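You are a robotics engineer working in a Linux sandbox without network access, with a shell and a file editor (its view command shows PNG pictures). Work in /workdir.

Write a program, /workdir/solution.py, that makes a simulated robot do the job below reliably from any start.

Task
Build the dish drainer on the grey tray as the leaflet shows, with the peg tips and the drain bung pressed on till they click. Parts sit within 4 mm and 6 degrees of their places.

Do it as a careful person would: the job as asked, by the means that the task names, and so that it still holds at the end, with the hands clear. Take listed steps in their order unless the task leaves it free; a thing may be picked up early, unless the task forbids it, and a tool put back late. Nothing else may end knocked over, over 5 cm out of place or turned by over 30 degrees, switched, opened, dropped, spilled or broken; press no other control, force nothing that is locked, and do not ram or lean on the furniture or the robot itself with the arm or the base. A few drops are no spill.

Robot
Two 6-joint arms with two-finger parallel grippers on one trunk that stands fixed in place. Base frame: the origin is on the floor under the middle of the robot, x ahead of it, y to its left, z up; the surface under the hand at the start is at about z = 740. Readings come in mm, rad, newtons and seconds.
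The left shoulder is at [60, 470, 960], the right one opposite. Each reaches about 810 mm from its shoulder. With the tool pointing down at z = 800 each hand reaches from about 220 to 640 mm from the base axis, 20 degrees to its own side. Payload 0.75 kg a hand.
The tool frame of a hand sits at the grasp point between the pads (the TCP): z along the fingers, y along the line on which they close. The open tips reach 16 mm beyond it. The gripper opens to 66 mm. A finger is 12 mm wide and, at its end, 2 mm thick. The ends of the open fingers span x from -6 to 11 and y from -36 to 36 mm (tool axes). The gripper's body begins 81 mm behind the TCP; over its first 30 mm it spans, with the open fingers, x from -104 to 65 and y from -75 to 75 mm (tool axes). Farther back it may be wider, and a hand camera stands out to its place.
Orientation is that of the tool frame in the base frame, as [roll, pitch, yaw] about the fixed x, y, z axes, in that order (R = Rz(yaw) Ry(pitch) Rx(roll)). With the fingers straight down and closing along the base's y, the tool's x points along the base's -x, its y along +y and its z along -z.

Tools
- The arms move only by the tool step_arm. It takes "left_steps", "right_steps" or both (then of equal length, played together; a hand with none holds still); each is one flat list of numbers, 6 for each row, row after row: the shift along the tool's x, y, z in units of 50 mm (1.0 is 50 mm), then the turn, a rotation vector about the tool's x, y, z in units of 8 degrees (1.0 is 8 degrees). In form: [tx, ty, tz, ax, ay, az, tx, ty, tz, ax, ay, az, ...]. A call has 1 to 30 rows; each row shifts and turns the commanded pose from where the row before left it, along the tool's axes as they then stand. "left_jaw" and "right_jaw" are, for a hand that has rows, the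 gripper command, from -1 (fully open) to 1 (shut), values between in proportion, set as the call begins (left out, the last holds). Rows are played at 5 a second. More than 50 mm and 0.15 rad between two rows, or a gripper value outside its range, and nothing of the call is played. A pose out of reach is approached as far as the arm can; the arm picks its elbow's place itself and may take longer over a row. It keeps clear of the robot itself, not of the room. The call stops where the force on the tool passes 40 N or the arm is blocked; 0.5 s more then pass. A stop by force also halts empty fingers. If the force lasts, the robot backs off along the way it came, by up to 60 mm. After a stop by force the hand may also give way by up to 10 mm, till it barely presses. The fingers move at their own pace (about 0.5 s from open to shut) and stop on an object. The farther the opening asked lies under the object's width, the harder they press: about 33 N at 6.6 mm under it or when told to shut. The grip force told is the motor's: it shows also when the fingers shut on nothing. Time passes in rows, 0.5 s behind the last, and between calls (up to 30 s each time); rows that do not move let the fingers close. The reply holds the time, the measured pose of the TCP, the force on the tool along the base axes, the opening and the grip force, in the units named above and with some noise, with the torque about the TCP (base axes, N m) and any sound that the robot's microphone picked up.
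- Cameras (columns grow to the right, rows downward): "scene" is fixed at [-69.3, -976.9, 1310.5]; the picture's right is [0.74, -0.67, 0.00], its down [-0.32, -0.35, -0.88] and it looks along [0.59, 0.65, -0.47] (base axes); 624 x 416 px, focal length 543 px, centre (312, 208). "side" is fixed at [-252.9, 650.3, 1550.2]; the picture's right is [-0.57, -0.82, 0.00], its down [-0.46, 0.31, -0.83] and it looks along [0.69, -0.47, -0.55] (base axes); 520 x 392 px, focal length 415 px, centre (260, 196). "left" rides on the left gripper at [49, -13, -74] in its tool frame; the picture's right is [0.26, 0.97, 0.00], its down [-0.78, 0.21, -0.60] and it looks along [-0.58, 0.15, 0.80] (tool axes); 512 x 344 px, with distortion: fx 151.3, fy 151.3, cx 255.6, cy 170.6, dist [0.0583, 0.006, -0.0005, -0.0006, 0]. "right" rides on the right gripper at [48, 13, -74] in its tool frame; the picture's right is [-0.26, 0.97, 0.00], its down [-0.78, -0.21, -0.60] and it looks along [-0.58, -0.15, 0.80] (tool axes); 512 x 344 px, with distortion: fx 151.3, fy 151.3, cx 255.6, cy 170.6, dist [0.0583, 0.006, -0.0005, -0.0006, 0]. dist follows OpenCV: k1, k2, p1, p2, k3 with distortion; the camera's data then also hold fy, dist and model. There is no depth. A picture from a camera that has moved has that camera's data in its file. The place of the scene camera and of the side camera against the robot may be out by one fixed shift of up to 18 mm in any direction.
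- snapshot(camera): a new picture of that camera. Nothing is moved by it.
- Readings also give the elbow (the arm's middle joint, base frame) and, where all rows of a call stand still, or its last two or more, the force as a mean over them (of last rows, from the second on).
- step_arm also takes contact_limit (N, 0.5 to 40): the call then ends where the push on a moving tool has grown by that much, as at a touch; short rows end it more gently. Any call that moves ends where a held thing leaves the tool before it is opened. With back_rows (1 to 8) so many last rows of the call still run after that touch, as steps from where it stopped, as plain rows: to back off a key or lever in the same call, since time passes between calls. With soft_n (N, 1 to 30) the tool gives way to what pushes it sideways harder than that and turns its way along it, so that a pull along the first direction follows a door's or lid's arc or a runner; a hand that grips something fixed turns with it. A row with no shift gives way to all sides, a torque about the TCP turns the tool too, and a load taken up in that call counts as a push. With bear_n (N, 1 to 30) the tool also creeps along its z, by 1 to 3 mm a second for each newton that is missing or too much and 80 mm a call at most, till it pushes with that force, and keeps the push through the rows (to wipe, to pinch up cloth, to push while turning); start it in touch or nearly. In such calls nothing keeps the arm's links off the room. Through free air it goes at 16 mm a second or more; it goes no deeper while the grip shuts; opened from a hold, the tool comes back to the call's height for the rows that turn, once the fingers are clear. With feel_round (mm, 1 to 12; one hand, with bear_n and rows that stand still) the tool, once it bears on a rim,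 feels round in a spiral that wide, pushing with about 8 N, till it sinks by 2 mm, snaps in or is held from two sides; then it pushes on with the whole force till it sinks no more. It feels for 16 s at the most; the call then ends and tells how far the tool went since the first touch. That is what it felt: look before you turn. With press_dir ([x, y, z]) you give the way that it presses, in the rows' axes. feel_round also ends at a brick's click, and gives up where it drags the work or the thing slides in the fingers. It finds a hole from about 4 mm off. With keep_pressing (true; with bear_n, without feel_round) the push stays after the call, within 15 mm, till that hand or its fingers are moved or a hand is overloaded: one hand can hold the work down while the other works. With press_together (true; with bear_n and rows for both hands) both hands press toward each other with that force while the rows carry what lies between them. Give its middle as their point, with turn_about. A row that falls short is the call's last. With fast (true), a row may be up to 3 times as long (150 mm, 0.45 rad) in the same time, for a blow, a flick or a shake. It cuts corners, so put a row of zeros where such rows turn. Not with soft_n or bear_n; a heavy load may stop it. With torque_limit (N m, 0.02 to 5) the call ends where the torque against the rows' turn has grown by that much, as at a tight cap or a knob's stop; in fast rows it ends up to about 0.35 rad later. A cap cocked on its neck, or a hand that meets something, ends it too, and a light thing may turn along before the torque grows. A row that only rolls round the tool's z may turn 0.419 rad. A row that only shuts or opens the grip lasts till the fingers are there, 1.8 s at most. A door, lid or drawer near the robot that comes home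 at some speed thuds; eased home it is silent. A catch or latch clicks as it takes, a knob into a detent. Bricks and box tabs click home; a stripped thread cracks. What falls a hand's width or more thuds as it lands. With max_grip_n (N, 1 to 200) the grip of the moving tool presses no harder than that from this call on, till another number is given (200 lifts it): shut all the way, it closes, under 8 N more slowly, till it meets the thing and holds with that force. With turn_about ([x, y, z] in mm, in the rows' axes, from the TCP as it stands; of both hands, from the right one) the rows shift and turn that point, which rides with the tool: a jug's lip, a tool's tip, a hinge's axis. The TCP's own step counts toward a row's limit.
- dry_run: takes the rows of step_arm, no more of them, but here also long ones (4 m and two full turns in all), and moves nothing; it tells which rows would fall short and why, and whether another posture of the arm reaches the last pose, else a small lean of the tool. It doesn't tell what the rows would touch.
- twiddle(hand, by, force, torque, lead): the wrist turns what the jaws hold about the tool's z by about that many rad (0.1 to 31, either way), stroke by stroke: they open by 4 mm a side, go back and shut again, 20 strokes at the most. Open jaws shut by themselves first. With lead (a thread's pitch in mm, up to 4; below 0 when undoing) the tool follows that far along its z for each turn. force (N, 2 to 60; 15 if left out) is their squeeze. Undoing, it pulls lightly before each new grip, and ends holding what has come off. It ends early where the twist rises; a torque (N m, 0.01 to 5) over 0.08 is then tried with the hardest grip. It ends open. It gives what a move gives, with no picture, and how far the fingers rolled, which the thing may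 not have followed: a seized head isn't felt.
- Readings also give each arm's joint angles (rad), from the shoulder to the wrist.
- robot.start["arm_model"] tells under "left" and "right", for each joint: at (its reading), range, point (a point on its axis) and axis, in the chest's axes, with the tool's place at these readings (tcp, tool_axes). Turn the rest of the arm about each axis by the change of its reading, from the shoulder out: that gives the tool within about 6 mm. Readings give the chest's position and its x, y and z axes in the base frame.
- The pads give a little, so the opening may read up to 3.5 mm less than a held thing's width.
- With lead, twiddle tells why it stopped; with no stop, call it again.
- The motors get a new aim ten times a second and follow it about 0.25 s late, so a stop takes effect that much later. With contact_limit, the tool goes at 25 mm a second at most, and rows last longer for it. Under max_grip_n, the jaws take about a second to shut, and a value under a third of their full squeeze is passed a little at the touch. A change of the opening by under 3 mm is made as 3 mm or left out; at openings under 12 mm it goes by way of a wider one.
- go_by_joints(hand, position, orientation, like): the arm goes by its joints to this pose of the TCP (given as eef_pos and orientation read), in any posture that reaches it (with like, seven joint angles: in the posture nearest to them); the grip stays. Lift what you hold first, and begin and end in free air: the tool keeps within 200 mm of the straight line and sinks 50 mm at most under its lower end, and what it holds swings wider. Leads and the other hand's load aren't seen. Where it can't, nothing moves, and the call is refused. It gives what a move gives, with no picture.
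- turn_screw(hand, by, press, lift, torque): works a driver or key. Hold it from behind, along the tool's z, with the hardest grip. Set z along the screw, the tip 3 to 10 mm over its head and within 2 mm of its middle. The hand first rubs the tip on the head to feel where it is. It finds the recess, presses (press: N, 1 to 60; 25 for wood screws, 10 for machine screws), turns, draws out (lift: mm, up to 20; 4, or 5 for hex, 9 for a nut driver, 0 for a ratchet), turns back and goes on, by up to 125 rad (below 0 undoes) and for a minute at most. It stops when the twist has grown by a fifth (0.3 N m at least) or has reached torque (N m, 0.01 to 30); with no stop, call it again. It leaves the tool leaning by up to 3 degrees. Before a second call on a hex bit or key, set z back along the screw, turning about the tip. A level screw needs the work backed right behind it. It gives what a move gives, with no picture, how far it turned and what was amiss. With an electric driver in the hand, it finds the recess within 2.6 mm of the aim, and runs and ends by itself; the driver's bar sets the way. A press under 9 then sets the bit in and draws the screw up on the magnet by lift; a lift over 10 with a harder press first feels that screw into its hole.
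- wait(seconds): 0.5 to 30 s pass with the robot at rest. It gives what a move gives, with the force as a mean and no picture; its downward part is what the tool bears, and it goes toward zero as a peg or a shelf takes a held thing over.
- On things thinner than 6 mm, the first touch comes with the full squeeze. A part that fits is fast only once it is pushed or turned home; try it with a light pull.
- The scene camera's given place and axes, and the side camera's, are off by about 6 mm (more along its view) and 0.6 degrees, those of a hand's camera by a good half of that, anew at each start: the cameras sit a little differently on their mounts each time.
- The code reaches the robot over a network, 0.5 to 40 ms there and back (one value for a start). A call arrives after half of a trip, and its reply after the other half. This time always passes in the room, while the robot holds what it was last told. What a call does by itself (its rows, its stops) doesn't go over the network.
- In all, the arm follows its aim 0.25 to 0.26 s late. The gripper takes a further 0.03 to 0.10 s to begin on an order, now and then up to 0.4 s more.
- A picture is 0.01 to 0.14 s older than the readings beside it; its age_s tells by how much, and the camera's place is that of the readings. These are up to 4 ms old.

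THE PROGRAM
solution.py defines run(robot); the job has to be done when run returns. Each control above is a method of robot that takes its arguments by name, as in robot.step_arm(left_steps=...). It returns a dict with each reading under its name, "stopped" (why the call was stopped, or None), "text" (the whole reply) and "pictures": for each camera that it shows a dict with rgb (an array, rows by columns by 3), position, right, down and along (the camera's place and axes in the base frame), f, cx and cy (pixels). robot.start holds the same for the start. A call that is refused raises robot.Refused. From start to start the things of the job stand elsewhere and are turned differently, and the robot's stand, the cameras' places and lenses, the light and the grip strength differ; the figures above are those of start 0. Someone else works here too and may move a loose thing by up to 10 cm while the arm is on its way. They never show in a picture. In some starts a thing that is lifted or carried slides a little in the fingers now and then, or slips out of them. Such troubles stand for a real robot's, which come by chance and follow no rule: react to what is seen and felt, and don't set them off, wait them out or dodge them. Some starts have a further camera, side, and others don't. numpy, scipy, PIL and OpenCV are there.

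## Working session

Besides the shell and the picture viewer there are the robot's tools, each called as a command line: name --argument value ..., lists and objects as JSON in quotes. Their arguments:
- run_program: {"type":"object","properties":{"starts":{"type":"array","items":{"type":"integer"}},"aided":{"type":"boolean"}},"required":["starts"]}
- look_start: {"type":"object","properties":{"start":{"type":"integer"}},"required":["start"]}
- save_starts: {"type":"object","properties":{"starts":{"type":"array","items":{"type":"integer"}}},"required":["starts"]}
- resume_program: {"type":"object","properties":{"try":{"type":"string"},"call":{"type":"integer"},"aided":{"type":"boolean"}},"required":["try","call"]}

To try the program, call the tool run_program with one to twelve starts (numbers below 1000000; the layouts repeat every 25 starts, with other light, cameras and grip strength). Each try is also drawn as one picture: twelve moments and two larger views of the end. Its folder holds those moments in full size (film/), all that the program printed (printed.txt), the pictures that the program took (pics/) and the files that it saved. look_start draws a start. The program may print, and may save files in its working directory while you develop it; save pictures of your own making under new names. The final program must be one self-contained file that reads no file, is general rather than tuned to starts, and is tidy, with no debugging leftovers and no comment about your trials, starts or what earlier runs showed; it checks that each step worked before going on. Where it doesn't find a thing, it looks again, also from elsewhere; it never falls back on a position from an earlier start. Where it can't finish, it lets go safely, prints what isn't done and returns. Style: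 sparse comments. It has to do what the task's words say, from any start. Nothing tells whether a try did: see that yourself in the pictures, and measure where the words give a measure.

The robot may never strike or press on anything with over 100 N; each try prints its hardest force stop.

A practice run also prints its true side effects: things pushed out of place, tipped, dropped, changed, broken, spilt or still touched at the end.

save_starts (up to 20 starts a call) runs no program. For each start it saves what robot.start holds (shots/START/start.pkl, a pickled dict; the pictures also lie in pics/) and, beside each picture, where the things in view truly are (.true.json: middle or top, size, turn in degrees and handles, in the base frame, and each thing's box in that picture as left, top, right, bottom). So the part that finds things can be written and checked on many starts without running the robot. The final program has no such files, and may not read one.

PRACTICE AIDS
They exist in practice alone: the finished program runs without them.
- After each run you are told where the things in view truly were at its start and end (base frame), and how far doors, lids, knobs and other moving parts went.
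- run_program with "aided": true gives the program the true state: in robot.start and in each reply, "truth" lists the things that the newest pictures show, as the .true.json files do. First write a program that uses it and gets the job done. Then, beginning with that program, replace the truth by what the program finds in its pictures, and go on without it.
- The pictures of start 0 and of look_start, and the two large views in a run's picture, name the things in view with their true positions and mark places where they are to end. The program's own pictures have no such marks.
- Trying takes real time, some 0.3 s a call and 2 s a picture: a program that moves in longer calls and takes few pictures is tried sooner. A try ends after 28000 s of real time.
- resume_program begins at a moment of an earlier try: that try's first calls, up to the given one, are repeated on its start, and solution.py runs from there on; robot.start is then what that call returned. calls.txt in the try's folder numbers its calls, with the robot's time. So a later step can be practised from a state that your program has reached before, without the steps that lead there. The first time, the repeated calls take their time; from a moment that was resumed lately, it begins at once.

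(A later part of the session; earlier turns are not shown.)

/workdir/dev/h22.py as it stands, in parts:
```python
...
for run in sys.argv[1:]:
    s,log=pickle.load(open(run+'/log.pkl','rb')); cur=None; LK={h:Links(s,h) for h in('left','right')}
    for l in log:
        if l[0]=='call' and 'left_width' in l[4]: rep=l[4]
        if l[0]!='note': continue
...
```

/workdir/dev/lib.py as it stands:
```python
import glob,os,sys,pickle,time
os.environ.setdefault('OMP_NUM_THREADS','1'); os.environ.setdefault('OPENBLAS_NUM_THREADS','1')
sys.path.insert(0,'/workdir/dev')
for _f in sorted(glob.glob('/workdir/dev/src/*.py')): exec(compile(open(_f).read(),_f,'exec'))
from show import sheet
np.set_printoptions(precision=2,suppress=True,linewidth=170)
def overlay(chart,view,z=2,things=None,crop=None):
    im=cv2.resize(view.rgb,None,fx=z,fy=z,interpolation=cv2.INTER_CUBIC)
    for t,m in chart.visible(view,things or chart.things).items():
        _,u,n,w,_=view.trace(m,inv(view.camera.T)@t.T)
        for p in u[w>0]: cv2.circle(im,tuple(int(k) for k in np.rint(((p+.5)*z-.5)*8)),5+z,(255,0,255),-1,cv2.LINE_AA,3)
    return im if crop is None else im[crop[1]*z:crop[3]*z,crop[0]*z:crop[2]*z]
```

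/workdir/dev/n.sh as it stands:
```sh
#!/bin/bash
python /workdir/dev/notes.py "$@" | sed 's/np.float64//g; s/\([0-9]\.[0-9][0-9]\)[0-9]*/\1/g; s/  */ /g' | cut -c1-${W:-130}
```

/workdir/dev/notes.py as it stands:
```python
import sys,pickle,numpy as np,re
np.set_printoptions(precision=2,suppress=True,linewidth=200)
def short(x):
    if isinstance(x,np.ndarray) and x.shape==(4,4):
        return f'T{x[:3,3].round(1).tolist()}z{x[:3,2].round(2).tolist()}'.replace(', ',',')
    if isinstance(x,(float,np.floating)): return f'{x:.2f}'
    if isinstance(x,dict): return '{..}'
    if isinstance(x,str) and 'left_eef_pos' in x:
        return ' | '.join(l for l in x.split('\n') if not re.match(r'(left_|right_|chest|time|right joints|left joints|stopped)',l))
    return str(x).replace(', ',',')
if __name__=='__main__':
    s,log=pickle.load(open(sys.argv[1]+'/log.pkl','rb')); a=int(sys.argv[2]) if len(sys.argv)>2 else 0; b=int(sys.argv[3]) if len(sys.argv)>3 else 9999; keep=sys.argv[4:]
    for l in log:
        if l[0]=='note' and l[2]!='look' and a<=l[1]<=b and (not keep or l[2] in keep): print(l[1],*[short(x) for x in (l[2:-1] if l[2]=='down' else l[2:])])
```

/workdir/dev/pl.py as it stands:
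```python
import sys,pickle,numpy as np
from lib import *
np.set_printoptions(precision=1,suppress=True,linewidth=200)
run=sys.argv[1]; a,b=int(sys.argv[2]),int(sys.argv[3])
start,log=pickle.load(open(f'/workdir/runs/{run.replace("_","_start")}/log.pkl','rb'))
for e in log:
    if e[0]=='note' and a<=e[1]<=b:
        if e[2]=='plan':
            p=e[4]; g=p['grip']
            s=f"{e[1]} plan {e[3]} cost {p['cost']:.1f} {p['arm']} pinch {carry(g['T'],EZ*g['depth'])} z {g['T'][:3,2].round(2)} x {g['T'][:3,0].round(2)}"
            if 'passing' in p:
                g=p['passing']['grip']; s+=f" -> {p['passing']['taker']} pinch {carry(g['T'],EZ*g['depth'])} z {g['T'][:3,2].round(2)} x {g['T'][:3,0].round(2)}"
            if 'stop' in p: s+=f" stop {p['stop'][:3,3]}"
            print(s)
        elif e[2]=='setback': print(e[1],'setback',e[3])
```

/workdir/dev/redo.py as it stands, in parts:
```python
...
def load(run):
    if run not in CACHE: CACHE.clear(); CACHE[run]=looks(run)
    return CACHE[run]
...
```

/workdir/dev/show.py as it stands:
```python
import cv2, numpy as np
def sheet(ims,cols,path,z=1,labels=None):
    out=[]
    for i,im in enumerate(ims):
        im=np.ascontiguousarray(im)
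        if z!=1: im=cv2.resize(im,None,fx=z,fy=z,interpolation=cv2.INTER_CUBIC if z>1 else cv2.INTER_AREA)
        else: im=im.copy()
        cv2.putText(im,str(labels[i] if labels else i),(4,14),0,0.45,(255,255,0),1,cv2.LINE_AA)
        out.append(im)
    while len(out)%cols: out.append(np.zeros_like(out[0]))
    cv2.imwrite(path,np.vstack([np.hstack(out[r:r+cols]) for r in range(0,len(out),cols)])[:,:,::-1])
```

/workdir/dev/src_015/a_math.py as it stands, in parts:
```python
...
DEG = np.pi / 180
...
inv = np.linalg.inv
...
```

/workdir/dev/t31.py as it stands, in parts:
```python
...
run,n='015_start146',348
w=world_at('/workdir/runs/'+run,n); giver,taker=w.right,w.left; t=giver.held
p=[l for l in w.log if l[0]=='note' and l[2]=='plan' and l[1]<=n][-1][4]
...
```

View /workdir/dev/v/a.png

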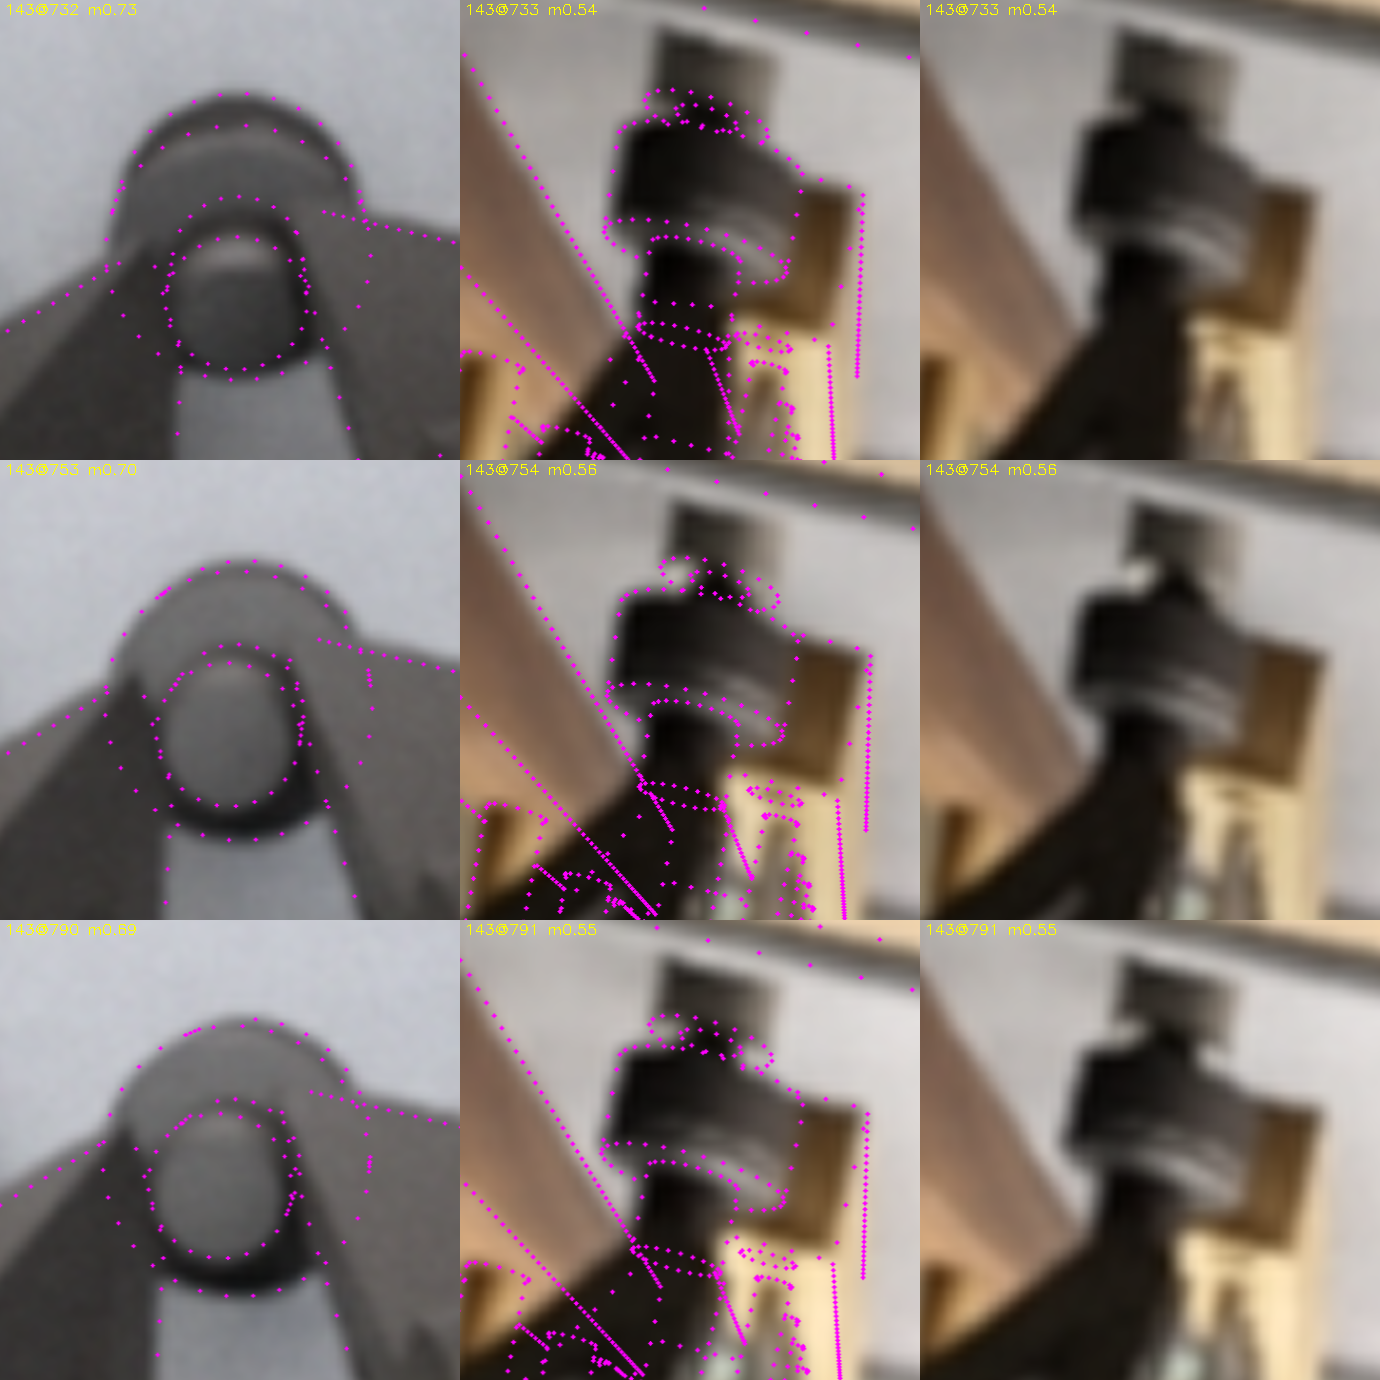

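```bash
cd /workdir; cat dev/z3.py; cat > dev/h23.py <<'E'
# held thing's pose in the tool frame at every look: h23.py RUN a b
import sys; sys.path.insert(0,'/workdir/dev')
from lib import *
np.set_printoptions(precision=1,suppress=True,linewidth=200)
s,log=pickle.load(open('/workdir/runs/'+sys.argv[1].replace('_','_start')+'/log.pkl','rb')); a,b=map(int,sys.argv[2:4])
for l in log:
    if not a<=l[1]<=b: continue
    if l[0]=='call' and 'left_width' in l[4] and any('jaw' in k for k in l[3]): print(l[1],'jaw',{k:v for k,v in l[3].items() if 'steps' not in k},l[4]['left_width'],l[4]['right_width'])
    if l[0]=='note' and l[2]=='look':
        st=l[4]
        for h,A in st['arms'].items():
            if A['held'] is not None:
                k,T,m,sh=st['things'][A['held']]; X=inv(A['T'])@T
                print(l[1],l[3],'sees',k,'in',h,X[:3,3],'axis',X[:3,2]/DEG,'world axis',T[:2,2]/DEG,f'm{m:.2f} s{sh:.0f} w{A["width"]}')
        if all(A['held'] is None for A in st['arms'].values()):
            for i in l[5]:
                k,T,m,sh=st['things'][i]; print(l[1],l[3],'sees',k,T[:3,3],T[:2,2]/DEG,f'm{m:.2f} s{sh:.0f}')
E
python dev/h23.py 015_143 706 800
```

```text
# z3.py RUN:n ... : zoom on a held small thing, fixed crop
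import sys; sys.path.insert(0,'/workdir/dev')
from ov import *
ims=[];lab=[]
for a in sys.argv[1:]:
    r,n=a.split(':'); s,log,L=looks(glob.glob('runs/'+r.replace('_','_start'))[0]); n=max(k for k in L if k<=int(n)); pic,hand,st,_=L[n]
    A=st['arms'][hand]; v=View(decode(pic),SimpleNamespace(T=A['camera']))
    c=v.project(carry(inv(v.camera.T)@A['T'],np.array([0,0,16.]))).astype(int)
    for d in (1,0):
        im=draw(pic,hand,st,6,(c[0]-29,c[1]-32,c[0]+29,c[1]+28),d)
        ims.append(im if d else (255*(im/255.)**float(os.environ.get('G',.6))).astype(np.uint8)); lab.append(f'{r[-2:]}:{n}')
sheet(ims,4,'dev/v/a.png',labels=lab)
706 right sees tray [ 442.9 -252.9  752.3] [-0.2 -0. ] m0.58 s85
707 jaw {'right_jaw': 0.24242424242424243} 66.0 25.3
709 jaw {'right_jaw': 0.24242424242424243} 66.0 25.3
710 right sees bung [ 535.8 -667.6  753.8] [0.7 5.6] m0.61 s56
712 right sees bung [ 535.7 -667.5  753.7] [0.9 5.3] m0.57 s67
716 jaw {'max_grip_n': 7, 'right_jaw': 1.0} 66.0 9.4
718 right sees bung in right [-1.1 -0.1 29.9] axis [ -1.3   0.3 -57.3] world axis [2.5 5.4] m0.47 s36 w9.4
719 jaw {'left_jaw': -1.0} 66.0 9.4
720 jaw {'left_jaw': -1.0} 66.0 9.4
723 right sees bung in right [-1.3 -0.1 32.6] axis [  4.7   0.5 -57.1] world axis [ 5.8 -0.4] m0.51 s36 w9.4
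725 jaw {'left_jaw': -1.0} 66.0 12.2
726 right sees bung in right [-1.5 -0.2 33.8] axis [  4.3   0.6 -57.1] world axis [-0.3  0.3] m0.70 s43 w12.2
727 left sees bung in right [-0.4 -0.1 33.8] axis [  1.7   0.2 -57.3] world axis [-2.8  0.8] m0.58 s26 w12.2
729 jaw {'max_grip_n': 200, 'right_jaw': 1.0} 66.0 11.6
732 right sees bung in right [-1.4 -0.1 33.9] axis [  4.2   0.6 -57.1] world axis [ 2.1 -0.4] m0.73 s40 w11.6
733 left sees bung in right [-1.4 -0.1 34.2] axis [  4.1   0.4 -57.1] world axis [ 2.  -0.2] m0.54 s27 w11.6
739 right sees bung in right [-4.8 -0.  34.1] axis [ 12.4   0.1 -55.9] world axis [ 8.2 -0. ] m0.73 s29 w11.6
740 left sees bung in right [-5.  -0.  34.6] axis [ 12.4  -0.2 -55.9] world axis [8.1 0.2] m0.55 s28 w11.6
746 right sees bung in right [-5.3  0.  34.6] axis [ 13.2  -0.2 -55.8] world axis [0.8 0.3] m0.69 s27 w11.6
747 left sees bung in right [-5.3  0.  34.7] axis [ 13.2  -0.3 -55.8] world axis [0.8 0.4] m0.56 s28 w11.6
753 right sees bung in right [-6.1  0.1 34.4] axis [ 15.3  -0.5 -55.2] world axis [1.8 0.2] m0.70 s27 w11.6
754 left sees bung in right [-6.1  0.1 34.6] axis [ 15.3  -0.7 -55.2] world axis [1.8 0.4] m0.56 s28 w11.6
763 right sees bung in right [-7.1  0.4 34.8] axis [ 16.8  -1.2 -54.8] world axis [1.4 0.5] m0.66 s26 w11.6
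764 left sees bung in right [-6.8  0.5 34.3] axis [ 16.9  -1.5 -54.7] world axis [1.5 0.8] m0.56 s28 w11.6
774 right sees bung in right [-6.8  0.6 34.3] axis [ 16.9  -1.8 -54.7] world axis [-0.2  0.4] m0.67 s27 w11.6
775 left sees bung in right [-6.9  0.6 34.4] axis [ 16.9  -1.9 -54.7] world axis [-0.2  0.6] m0.54 s28 w11.6
781 right sees bung in right [-6.9  0.7 34.4] axis [ 17.   -2.1 -54.7] world axis [0.1 0.3] m0.69 s27 w11.6
782 left sees bung in right [-6.4  0.8 34.1] axis [ 17.5  -2.3 -54.5] world axis [0.6 0.5] m0.55 s28 w11.6
790 right sees bung in right [-6.8  0.8 34.1] axis [ 17.5  -2.6 -54.5] world axis [-0.   0.3] m0.69 s27 w11.6
791 left sees bung in right [-6.8  0.9 34.1] axis [ 17.5  -2.7 -54.5] world axis [-0.1  0.4] m0.55 s28 w11.6
```

```bash
cd /workdir; W=170 dev/n.sh runs/015_start135 870 1300 plan side near push stuck seated released rechecked setback find | tail -75; sed -n 1,45p dev/src/e_find.py
```

```text
872 seated hoop [-0.77 1.39 -0.54] 1.03 1.00 True
875 released hoop [-0.2 0.05 -0.03] 1.00 124.00 False
875 plan peg {..}
898 near [ 1.63 -1.63] [ 1.61 -1.8 27.15] 1.01
907 seated peg [ 1.73 -0.15 -0.88] 1.01 1.03 True
910 released peg [ 0.09 -0.1 -0.03] 0.78 71.76 False
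910 plan peg {..}
934 near [-0. -2.3] [ 0. -2.26 27.27] 1.09
943 seated peg [-0.04 2.21 2.02] 1.09 1.04 True
946 released peg [-0.09 0.05 -0.01] 0.88 65.18 False
946 plan peg {..}
974 near [-1.63 -1.63] [-2.17 -1.39 27.66] 1.11
984 seated peg [0.15 0.16 0.59] 1.11 0.98 True
987 released peg [-0.04 0.05 -0.01] 0.93 65.03 False
987 plan tip {..}
1003 side 2.87 [300 12 180 300 45] 3.93
1014 near [0. 0.] [ 0.11 0.28 14.09] 0.81
1017 push 6 [-0.9 0.68 6.17] [-1.7 -0.8 7.1] 18.40 
1018 push 10 [-0.81 0.23 4.56] [ 2.6 1.1 13.7] 18.40 
1019 push 14 [-1.42 0.13 0.1 ] [ 3. 1.3 16.9] 18.40 heard: snap
1023 released tip [ 0.05 -0.05 -0.01] 0.91 46.99 True
1023 plan tip {..}
1040 side 9.17 [340 12 290 315 65] 0.77
1052 near [0. 0.] [ 0.13 0.09 13.86] 0.30
1064 near [0. 0.] [ 0.37 -0.15 14.15] 0.28
1067 push 6 [1.2 0.92 8.82] [ 2.4 0.5 12.7] 18.40 
1068 push 10 [-0.09 0.34 7.53] [ 6.2 1.7 14.2] 18.40 
1069 push 14 [-2.9 -0.21 2.17] [-1.5 -0.3 15.9] 18.40 
1070 push 18 [-0.66 1.83 1.93] [ 1.3 0.4 22.3] 18.40 
1071 push 22 [-0.97 2.13 1.69] [ 1.8 1.4 23.4] 18.40 
1072 push 26 [-1.42 1.16 -0.39] [-1.4 -0.5 25.7] 18.70 
1075 stuck [-1.32 -2.18 -1.41] [0.01 0. 1. ] 0.19
1076 setback the tip did not click
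1078 plan tip {..}
1093 near [0. 0.] [ 3.82 -1.16 11.25] 0.67
1105 near [0. 0.] [ 3.27 -0.16 10.72] 0.87
1109 plan tip {..}
1127 side 14
1135 near [0. 0.] [-0.14 -0.17 14.11] 0.63
1140 push 6 [ -3.08 -0.51 -12.25] [0.4 0.2 1.7] 12.20 
1142 stuck [ -1.98 -0.13 -13.7 ] [0.01 0. 1. ] 0.58
1143 setback the tip did not click
def lying(kind, turn):
    """The pose in which a thing, turned so, touches a surface at height 0."""
    T = pose(turn=turn)
    marks, probes = moved_marks(SHAPES[kind].marks, T), SHAPES[kind].probes
    lowest = min(marks[:, 2].min(), (carry(T, probes[:, :3])[:, 2] - probes[:, 3]).min())
    middle = (marks[:, :3].min(0) + marks[:, :3].max(0)) / 2
    return pose((-middle[0], -middle[1], -lowest)) @ T


RESTS = {kind: [(lying(kind, EX * tilt * DEG), span) for tilt, span in ways] for kind, ways in {
    'tray': [(0, FULL)], 'hoop rail': [(0, np.pi), (90, np.pi)], 'peg rail': [(0, np.pi), (90, np.pi)],
    'hoop': [(90, FULL)], 'peg': [(90, np.pi)], 'tip': [(0, 0), (180, 0), (90, FULL)], 'bung': [(0, 0), (180, 0), (90, FULL)],
    'cup': [(0, 0), (90, FULL)], 'strainer': [(0, 0), (100.5, FULL)]}.items()}
RESTS.update(bench=[(pose(), 30 * DEG)], holder=[(lying('holder', 0 * EX), 90 * DEG)])
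SNAPPING = ('tip', 'bung')
ROUND = SNAPPING + ('cup', 'strainer')
LEANS = {kind: [(pose(turn=EZ * yaw) @ lying(kind, EX * tilt * DEG), 0.04 * (tilt > 0) + 0.2 * (tilt > 120 and kind not in SNAPPING))
                for tilt in range(0, 181, 15) for yaw in np.linspace(0, FULL, int(23 * np.sin(tilt * DEG)) + 1, endpoint=False)]
         for kind in ROUND}
UNSEEN = 30
CHROMA = (np.eye(3) - 1 / 3) * np.sqrt(2) + 1 / (3 * np.sqrt(3))


def from_above(kind, rest, count):
    """Some of the edges that a thing at rest shows from above: points, outward bearings and tints."""
    marks, eye = SHAPES[kind].marks, np.array([1.0, 2, 1e4])
    points, along, tint, facing = outline(moved_marks(marks, rest), eye, EZ)
    shown = (facing > 0) & (np.abs(along[:, 2]) < 0.5) & ~hidden(eye, points, [placed(kind, rest, -0.3)])
    ways = (shown * np.sqrt(marks[:, 13]))[:, None] * along[:, :2] ** 2
    share = np.cumsum(ways @ ways.sum(0) ** -0.5)
    pick = np.searchsorted(share, (np.arange(count) + 0.5) / count * share[-1])
    return points[pick], np.arctan2(-along[pick, 0], along[pick, 1]), np.where('rail' in kind, BRIGHT, tint[pick])


class Mosaic:
    """The edges of some frozen views, laid on level planes, in which things are sought."""

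    def __init__(self, views, low, high, cell=2.5):
        self.views, self.cell, self.layers, self.guesses = views, cell, {}, {}
        self.grid = np.moveaxis(np.mgrid[low[0]:high[0]:cell, low[1]:high[1]:cell], 0, -1).astype(np.float32)

    def layer(self, z):
        """At each cell: the edges' mean doubled direction, their mean change of colour, and if it was seen."""
        if z not in self.layers:
            points = np.dstack([self.grid, np.full(self.grid.shape[:2], z, np.float32)])
```

```bash
cd /workdir; W=170 dev/n.sh runs/015_start149 976 1200 plan near down seated released setback find | cut -c1-100 | awk 'NR<50'; cd dev; python pl.py 015_149 976 1200
```

```text
976 released hoop [-0.08 -0.11 0.02] 0.93 101.76 False
976 plan peg {..}
1000 near [-0. -2.3] [ 0.14 -2.12 27.38] 0.79
1001 down 23.50 [-0.32 -2.04 26.02] [-1.1 -1.1 5.1]
1004 down 21.50 [-0.78 3.46 23.98] [-0.1 1.1 5.3]
1010 near [-1.63 1.63] [-1.48 1.94 27.7 ] 0.71
1011 down 23.50 [-4.11 1.94 23.38] [-6.8 -2.8 4.4]
1012 down 22.00 [-3.92 2.17 23.3 ] [-6.9 -3.7 5.9]
1015 down 21.50 [ 2.28 -0.07 23.86] [ 2.5 -0.2 3.8]
1021 near [ 1.63 -1.63] [ 1.96 -1.8 27.57] 0.64
1022 down 23.50 [ 0.82 -1.8 24.61] [-3.3 -2.6 5.7]
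1023 down 22.00 [ 1.47 -1.09 24.62] [-2.1 -1. 6.4]
1026 down 21.50 [ 0.81 3.24 23.71] [1.9 2. 6.5]
1032 near [-1.63 -1.63] [-1.74 -1.4 27.35] 0.79
1033 down 23.50 [-1.99 -0.78 25.94] [ 0.4 -0.3 7.1]
1036 down 21.50 [ 0.59 3.04 24.36] [0. 0.3 5.2]
1044 near [-1.63 1.63] [-1.46 1.98 27.74] 0.71
1045 down 23.50 [-1.35 2.27 24.62] [1.1 0.2 5. ]
1046 down 22.00 [-1.06 2.75 24.53] [-1.5 -1.4 7.2]
1049 down 21.50 [ 2.59 0.17 24.25] [2. 0.1 3.8]
1055 near [-1.63 -1.63] [-1.27 -1.7 28.14] 0.68
1056 down 23.50 [-1.07 -1. 26.42] [ 1.1 -0.8 6.9]
1059 down 21.50 [ 0.13 2.06 24.56] [0.3 1.3 5.5]
1065 near [-1.63 -1.63] [-1.39 -1.69 27.78] 0.74
1066 down 23.50 [-0.74 -1.5 26.14] [ 1.2 -0.2 6.7]
1069 down 21.50 [ 0.58 2.32 24.23] [-1. -1.5 6.4]
1081 near [-0. -2.3] [ 0.09 -2.54 27.29] 0.77
1082 down 23.50 [ 0.34 -2.24 26.08] [ 0.6 -0.4 6. ]
1085 down 21.50 [-0.37 3.09 24.37] [-3.1 -1.2 5.9]
1085 setback the peg did not go in
1089 plan peg {..}
1097 near [-0. -2.3] [-0.14 -2.58 27.07] 0.90
1098 down 23.50 [ 0.51 -1.31 26.15] [ 1.3 -0.5 8.7]
1101 down 21.50 [-0.44 3.13 24.07] [-4.8 -1.3 5.9]
1107 near [-0. -2.3] [-0.12 -2.56 27.39] 0.96
1108 down 23.50 [ 0.3 -2.28 24.9 ] [ 0.4 -1.1 4.9]
1111 down 21.50 [ 0.01 2.84 23.58] [-1.4 -0.1 7.2]
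1112 down 18.50 [ 0.01 2.85 23.68] [-1.2 -1. 6.8]
1118 near [0. 2.3] [-0.37 2.33 27.38] 0.79
1119 down 23.50 [-1.69 2.57 22.88] [-2.2 -1.2 3.4]
1120 down 22.00 [-1.62 2.65 22.88] [-1.7 -1.1 4.3]
1121 down 20.50 [-1.46 2.91 22.77] [-3. -2.5 6. ]
1124 down 21.50 [ 3.53 0.22 23.38] [-2.5 -1.6 7.1]
1125 down 18.50 [ 3.54 0.21 23.38] [-1.7 -1.3 8. ]
1131 near [-1.63 1.63] [-1.54 1.64 27.38] 0.74
1132 down 23.50 [-3.06 2.72 23.32] [-1. 0.1 2. ]
1133 down 22.00 [-2.8 3.11 23.22] [-0.5 -1.5 4.7]
1136 down 21.50 [ 2.02 -1.33 23.4 ] [-1.8 -2. 6. ]
1137 down 18.50 [ 1.91 -1.24 23.4 ] [-3.3 -2.6 6.7]
976 plan peg cost 0.2 right pinch [ 0.  0. 44.] z [ 0.3  0.  -1. ] x [-1.   0.  -0.3]
1085 setback the peg did not go in
1089 plan peg cost 12.8 right pinch [ 9.2  0.6 43.4] z [ 0.5 -0.  -0.9] x [-0.9  0.  -0.5]
1186 setback the peg did not go in
```

```bash
cd /workdir; python dev/h23.py 015_149 976 1110 | head -40; F=1 python dev/ov2.py 015_149:982 015_149:986 015_149:990 015_149:1000 015_149:1010 015_149:1097
```

```text
976 right sees tray [ 457.6 -267.7  751.3] [ 0.2 -0.1] m0.62 s191
977 jaw {'left_jaw': -1.0} 65.9 18.5
978 jaw {'right_jaw': 0.24242424242424243} 65.9 24.4
979 jaw {'right_jaw': 0.24242424242424243} 65.9 24.4
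981 jaw {'right_jaw': 0.24242424242424243} 65.9 24.4
982 right sees peg [427.9 -19.9 754.9] [-0.1 -0.1] m0.52 s72
984 right sees peg [429.6 -18.6 754.8] [-0.1 -0.1] m0.67 s70
988 jaw {'max_grip_n': 200, 'right_jaw': 1.0} 65.9 10.4
990 right sees peg in right [21.6  0.3 47.3] axis [-20.1  -1.1 -53.6] world axis [4.5 2.8] m0.49 s87 w10.4
992 right sees peg in right [21.7  0.1 47.3] axis [-20.2  -1.1 -53.6] world axis [ 0.  -0.2] m0.46 s88 w10.4
994 right sees peg in right [27.7  0.3 44.8] axis [-24.   -1.2 -52. ] world axis [2.3 3.4] m0.51 s95 w10.4
998 right sees peg in right [27.7  0.4 44.8] axis [-24.   -1.2 -52. ] world axis [0.1 9.8] m0.47 s96 w10.4
1008 right sees peg in right [29.1 -0.2 43.9] axis [-25.4  -0.5 -51.3] world axis [ 7.6 -5.5] m0.43 s96 w10.4
1019 right sees peg in right [29.  -0.1 43.8] axis [-25.5  -0.5 -51.3] world axis [-6.9  7. ] m0.38 s96 w10.4
1030 right sees peg in right [28.2 -0.3 43.4] axis [-26.2  -0.4 -50.9] world axis [7.7 7.9] m0.47 s94 w10.4
1040 right sees peg in right [28.2 -0.3 43.4] axis [-26.3  -0.5 -50.9] world axis [ 7.3 -7. ] m0.43 s93 w10.4
1053 right sees peg in right [27.8 -0.1 43.5] axis [-25.9  -0.7 -51.1] world axis [7.3 6.4] m0.41 s93 w10.4
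1063 right sees peg in right [27.8 -0.2 43.5] axis [-26.   -0.7 -51.1] world axis [7.4 7.1] m0.45 s93 w10.4
1073 right sees peg in right [28.  -0.2 43.5] axis [-26.1  -0.6 -51. ] world axis [ 0.2 10. ] m0.46 s93 w10.4
1091 right sees peg in right [26.2 -0.5 44.2] axis [-25.4  -0.3 -51.4] world axis [-0.3 -0.9] m0.45 s91 w10.4
1095 right sees peg in right [26.4 -0.5 44. ] axis [-25.6  -0.4 -51.2] world axis [ 0.2 10.1] m0.54 s91 w10.4
1105 right sees peg in right [25.9 -0.9 44.6] axis [-27.8   0.  -50.1] world axis [ 0.4 12.1] m0.58 s90 w10.7
```

View /workdir/dev/v/a.png

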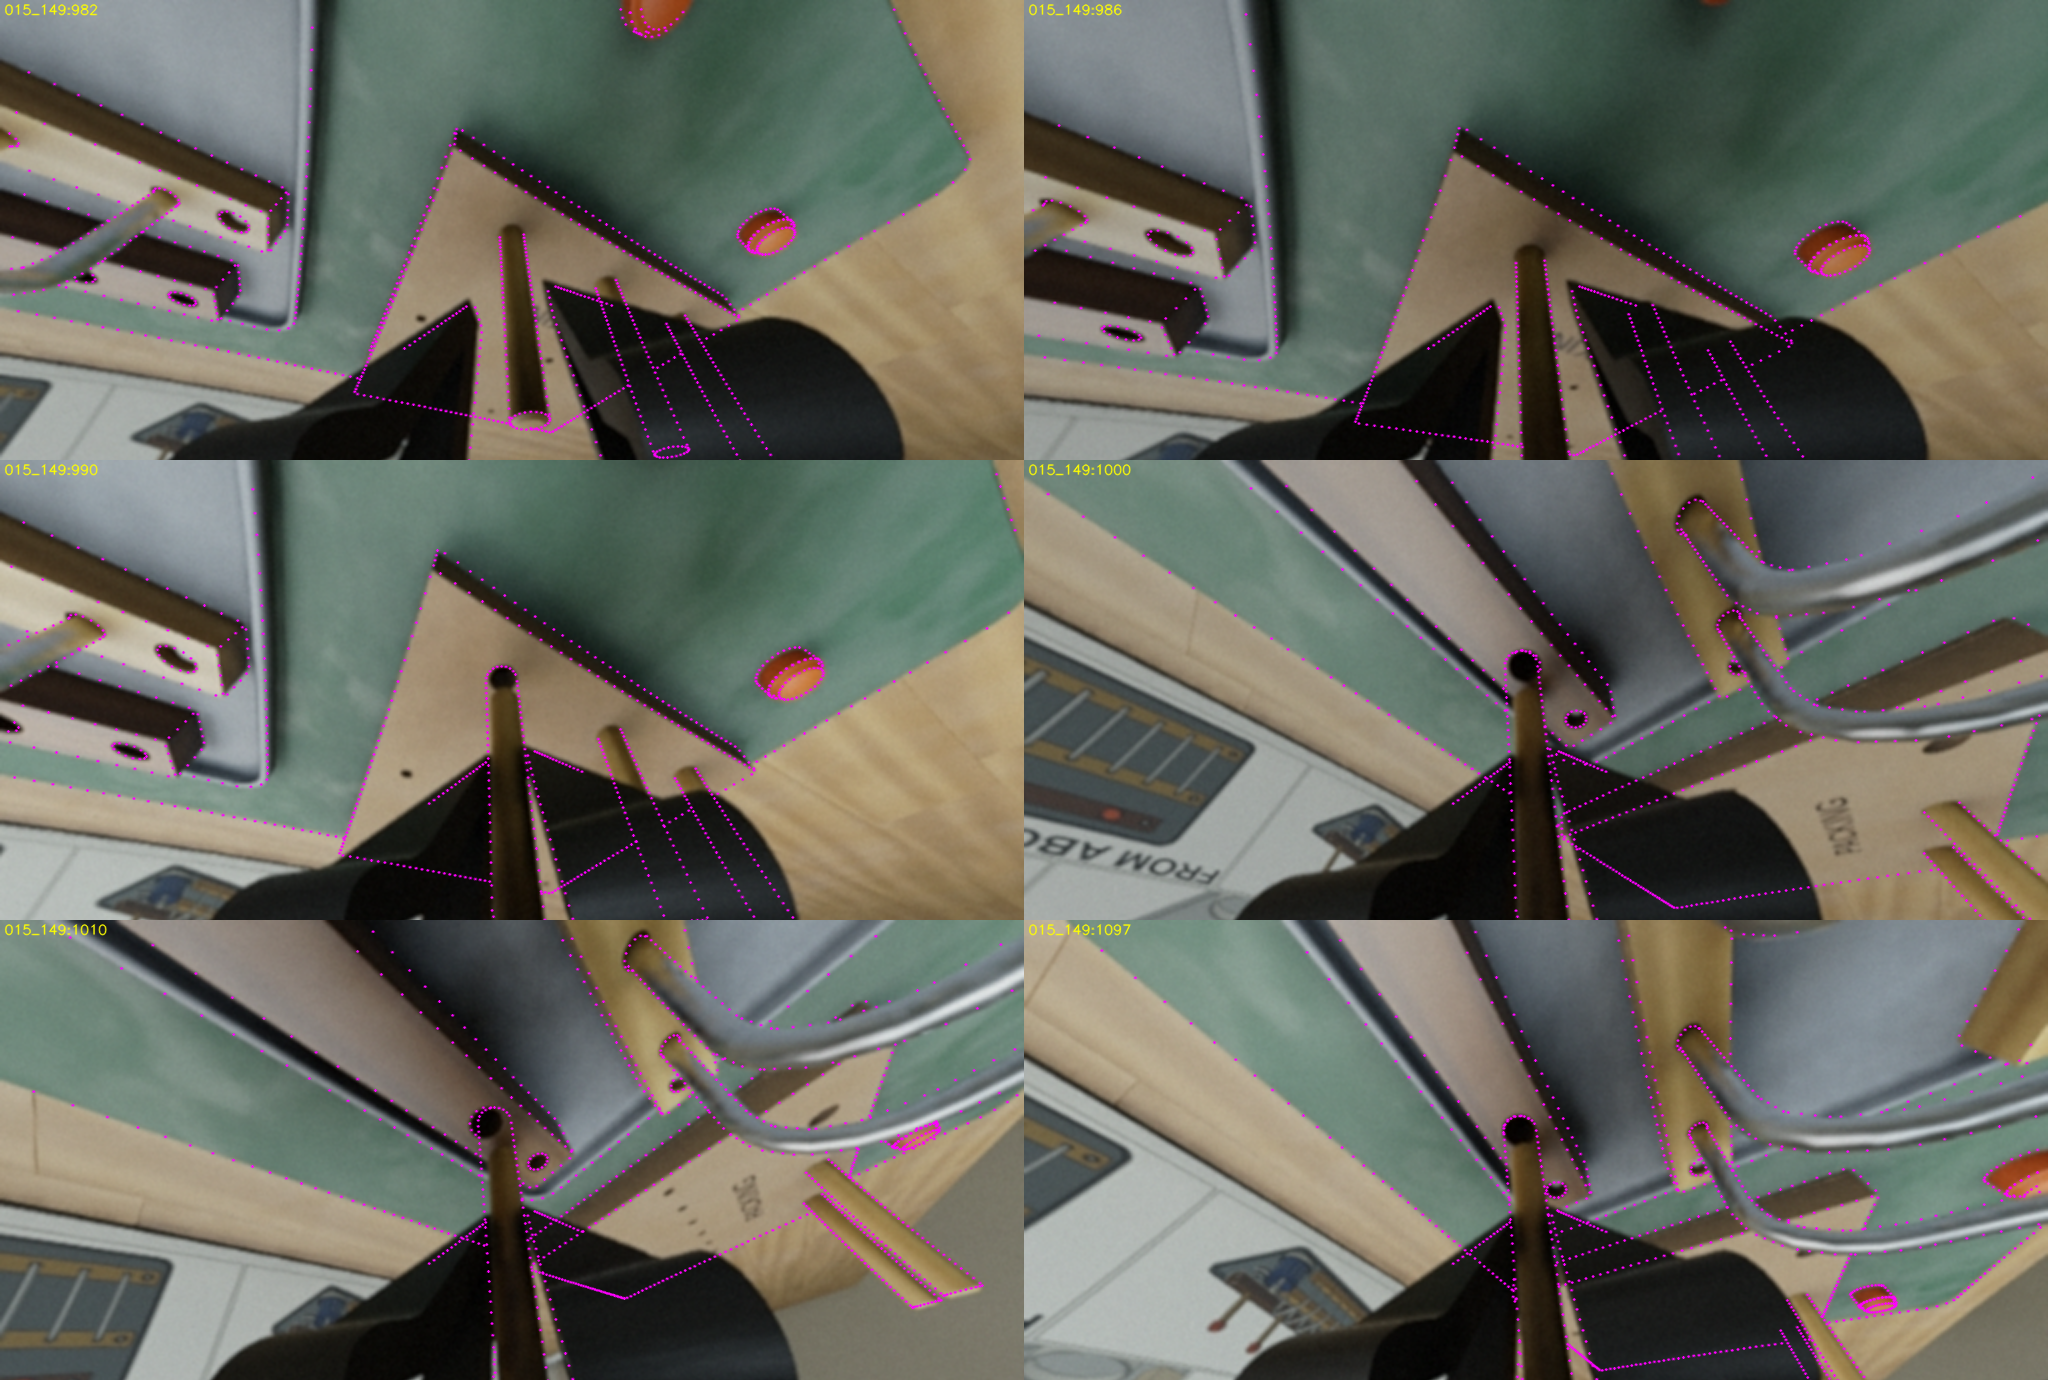

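```bash
cd /workdir; python dev/h23.py 015_135 1023 1143 | cut -c1-130; python dev/z3.py 015_135:1031 015_135:1037 015_135:1052 015_135:1075 015_135:1093 015_135:1116 015_135:1135 015_135:1142
```

```text
1023 right sees tray [ 469.2 -263.8  746.3] [ 0.4 -0.3] m0.75 s145
1024 jaw {'left_jaw': -1.0} 66.0 32.6
1025 jaw {'right_jaw': 0.0} 66.0 32.6
1026 jaw {'right_jaw': 0.0} 66.0 32.6
1028 jaw {'right_jaw': 0.0} 66.0 32.6
1029 right sees tip [313.8 -33.4 748.2] [-0.1  0.2] m0.71 s54
1031 right sees tip [313.8 -33.4 748.1] [-0.1  0. ] m0.71 s65
1035 jaw {'max_grip_n': 6, 'right_jaw': 1.0} 66.0 16.7
1037 right sees tip in right [-1.6 -0.1 17.7] axis [  1.8   0.1 -57.3] world axis [-0.9 -0.7] m0.73 s60 w17.0
1039 right sees tip in right [-2.5 -0.2 19. ] axis [  1.8   0.4 -57.3] world axis [ 0.7 -0.1] m0.53 s58 w17.0
1041 jaw {'left_jaw': -1.0} 66.0 19.0
1042 jaw {'left_jaw': -1.0} 66.0 19.0
1043 right sees tip in right [-2.5 -0.2 18.8] axis [  1.9   0.5 -57.3] world axis [ 0.8 -0.1] m0.52 s60 w19.0
1044 left sees tip in right [-2.5 -0.2 18.8] axis [  1.9   0.5 -57.3] world axis [ 0.8 -0.1] m0.16 s9 w19.0
1046 jaw {'max_grip_n': 200, 'right_jaw': 1.0} 66.0 18.4
1049 right sees tip in right [-2.4 -0.2 18.6] axis [  1.9   0.5 -57.3] world axis [ 0.4 -0.4] m0.50 s60 w18.4
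1050 left sees tip in right [-2.4 -0.2 18.6] axis [  1.9   0.5 -57.3] world axis [ 0.3 -0.4] m0.29 s9 w18.4
1057 right sees tip in right [-2.3 -0.2 18.6] axis [  2.    0.5 -57.3] world axis [0.5 0.3] m0.51 s60 w18.4
1058 left sees tip in right [-2.3 -0.2 18.6] axis [  2.    0.5 -57.3] world axis [0.5 0.3] m0.26 s9 w18.4
1074 right sees tip in right [-2.3 -0.2 18.6] axis [  2.    0.5 -57.3] world axis [0.6 0.1] m0.27 s60 w18.4
1075 left sees tip in right [-2.3 -0.2 18.6] axis [  2.    0.5 -57.3] world axis [0.5 0.1] m0.19 s9 w18.4
1080 right sees tip in right [-2.3 -0.2 18.6] axis [  2.    0.5 -57.3] world axis [-0.2 -0.1] m0.25 s59 w18.4
1082 right sees tip in right [-2.3 -0.2 18.6] axis [  2.    0.5 -57.3] world axis [-0.3  0. ] m0.30 s60 w18.4
1085 right sees tip in right [-2.2 -0.2 12.7] axis [ 16.8   0.9 -54.8] world axis [-15.7  -0.4] m0.51 s53 w18.4
1097 right sees tip in right [-2.4 -0.2 10.9] axis [ 20.4   1.5 -53.5] world axis [-4.7  0.5] m0.67 s46 w18.4
1107 jaw {'max_grip_n': 200, 'right_jaw': 0.0} 66.0 31.6
1109 right sees tip [ 461.5 -549.3  748.8] [-0.8 -0.4] m0.64 s48
1110 jaw {'left_jaw': -1.0} 66.0 33.3
1111 jaw {'left_jaw': -1.0} 66.0 33.3
1112 jaw {'right_jaw': 0.0} 66.0 33.3
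1113 jaw {'right_jaw': 0.0} 66.0 33.3
1115 jaw {'right_jaw': 0.0} 66.0 33.3
1116 right sees tip [295.2  18.7 738.6] [-0.2 -0.7] m0.72 s53
1118 right sees tip [295.3  18.7 738.5] [-0.4 -0.7] m0.74 s65
1122 jaw {'max_grip_n': 6, 'right_jaw': 1.0} 66.0 17.3
1124 right sees tip in right [-2.4 -0.  18.5] axis [  1.5   0.4 -57.3] world axis [-1.8 -0.2] m0.76 s59 w17.3
1126 right sees tip in right [-2.7 -0.1 19. ] axis [  1.3   0.6 -57.3] world axis [0.5 0.1] m0.59 s59 w17.3
1128 right sees tip in right [-2.8 -0.1 19.3] axis [  1.4   0.6 -57.3] world axis [0.3 0.2] m0.56 s58 w17.3
1130 jaw {'max_grip_n': 200, 'right_jaw': 1.0} 66.0 12.2
1133 right sees tip in right [-3.  -0.1 19.4] axis [  1.4   0.7 -57.3] world axis [ 0.3 -0.1] m0.48 s51 w12.2
1142 right sees tip in right [-3.1 -0.1 19.7] axis [  1.4   0.7 -57.3] world axis [0.8 0.2] m0.45 s33 w12.2
```

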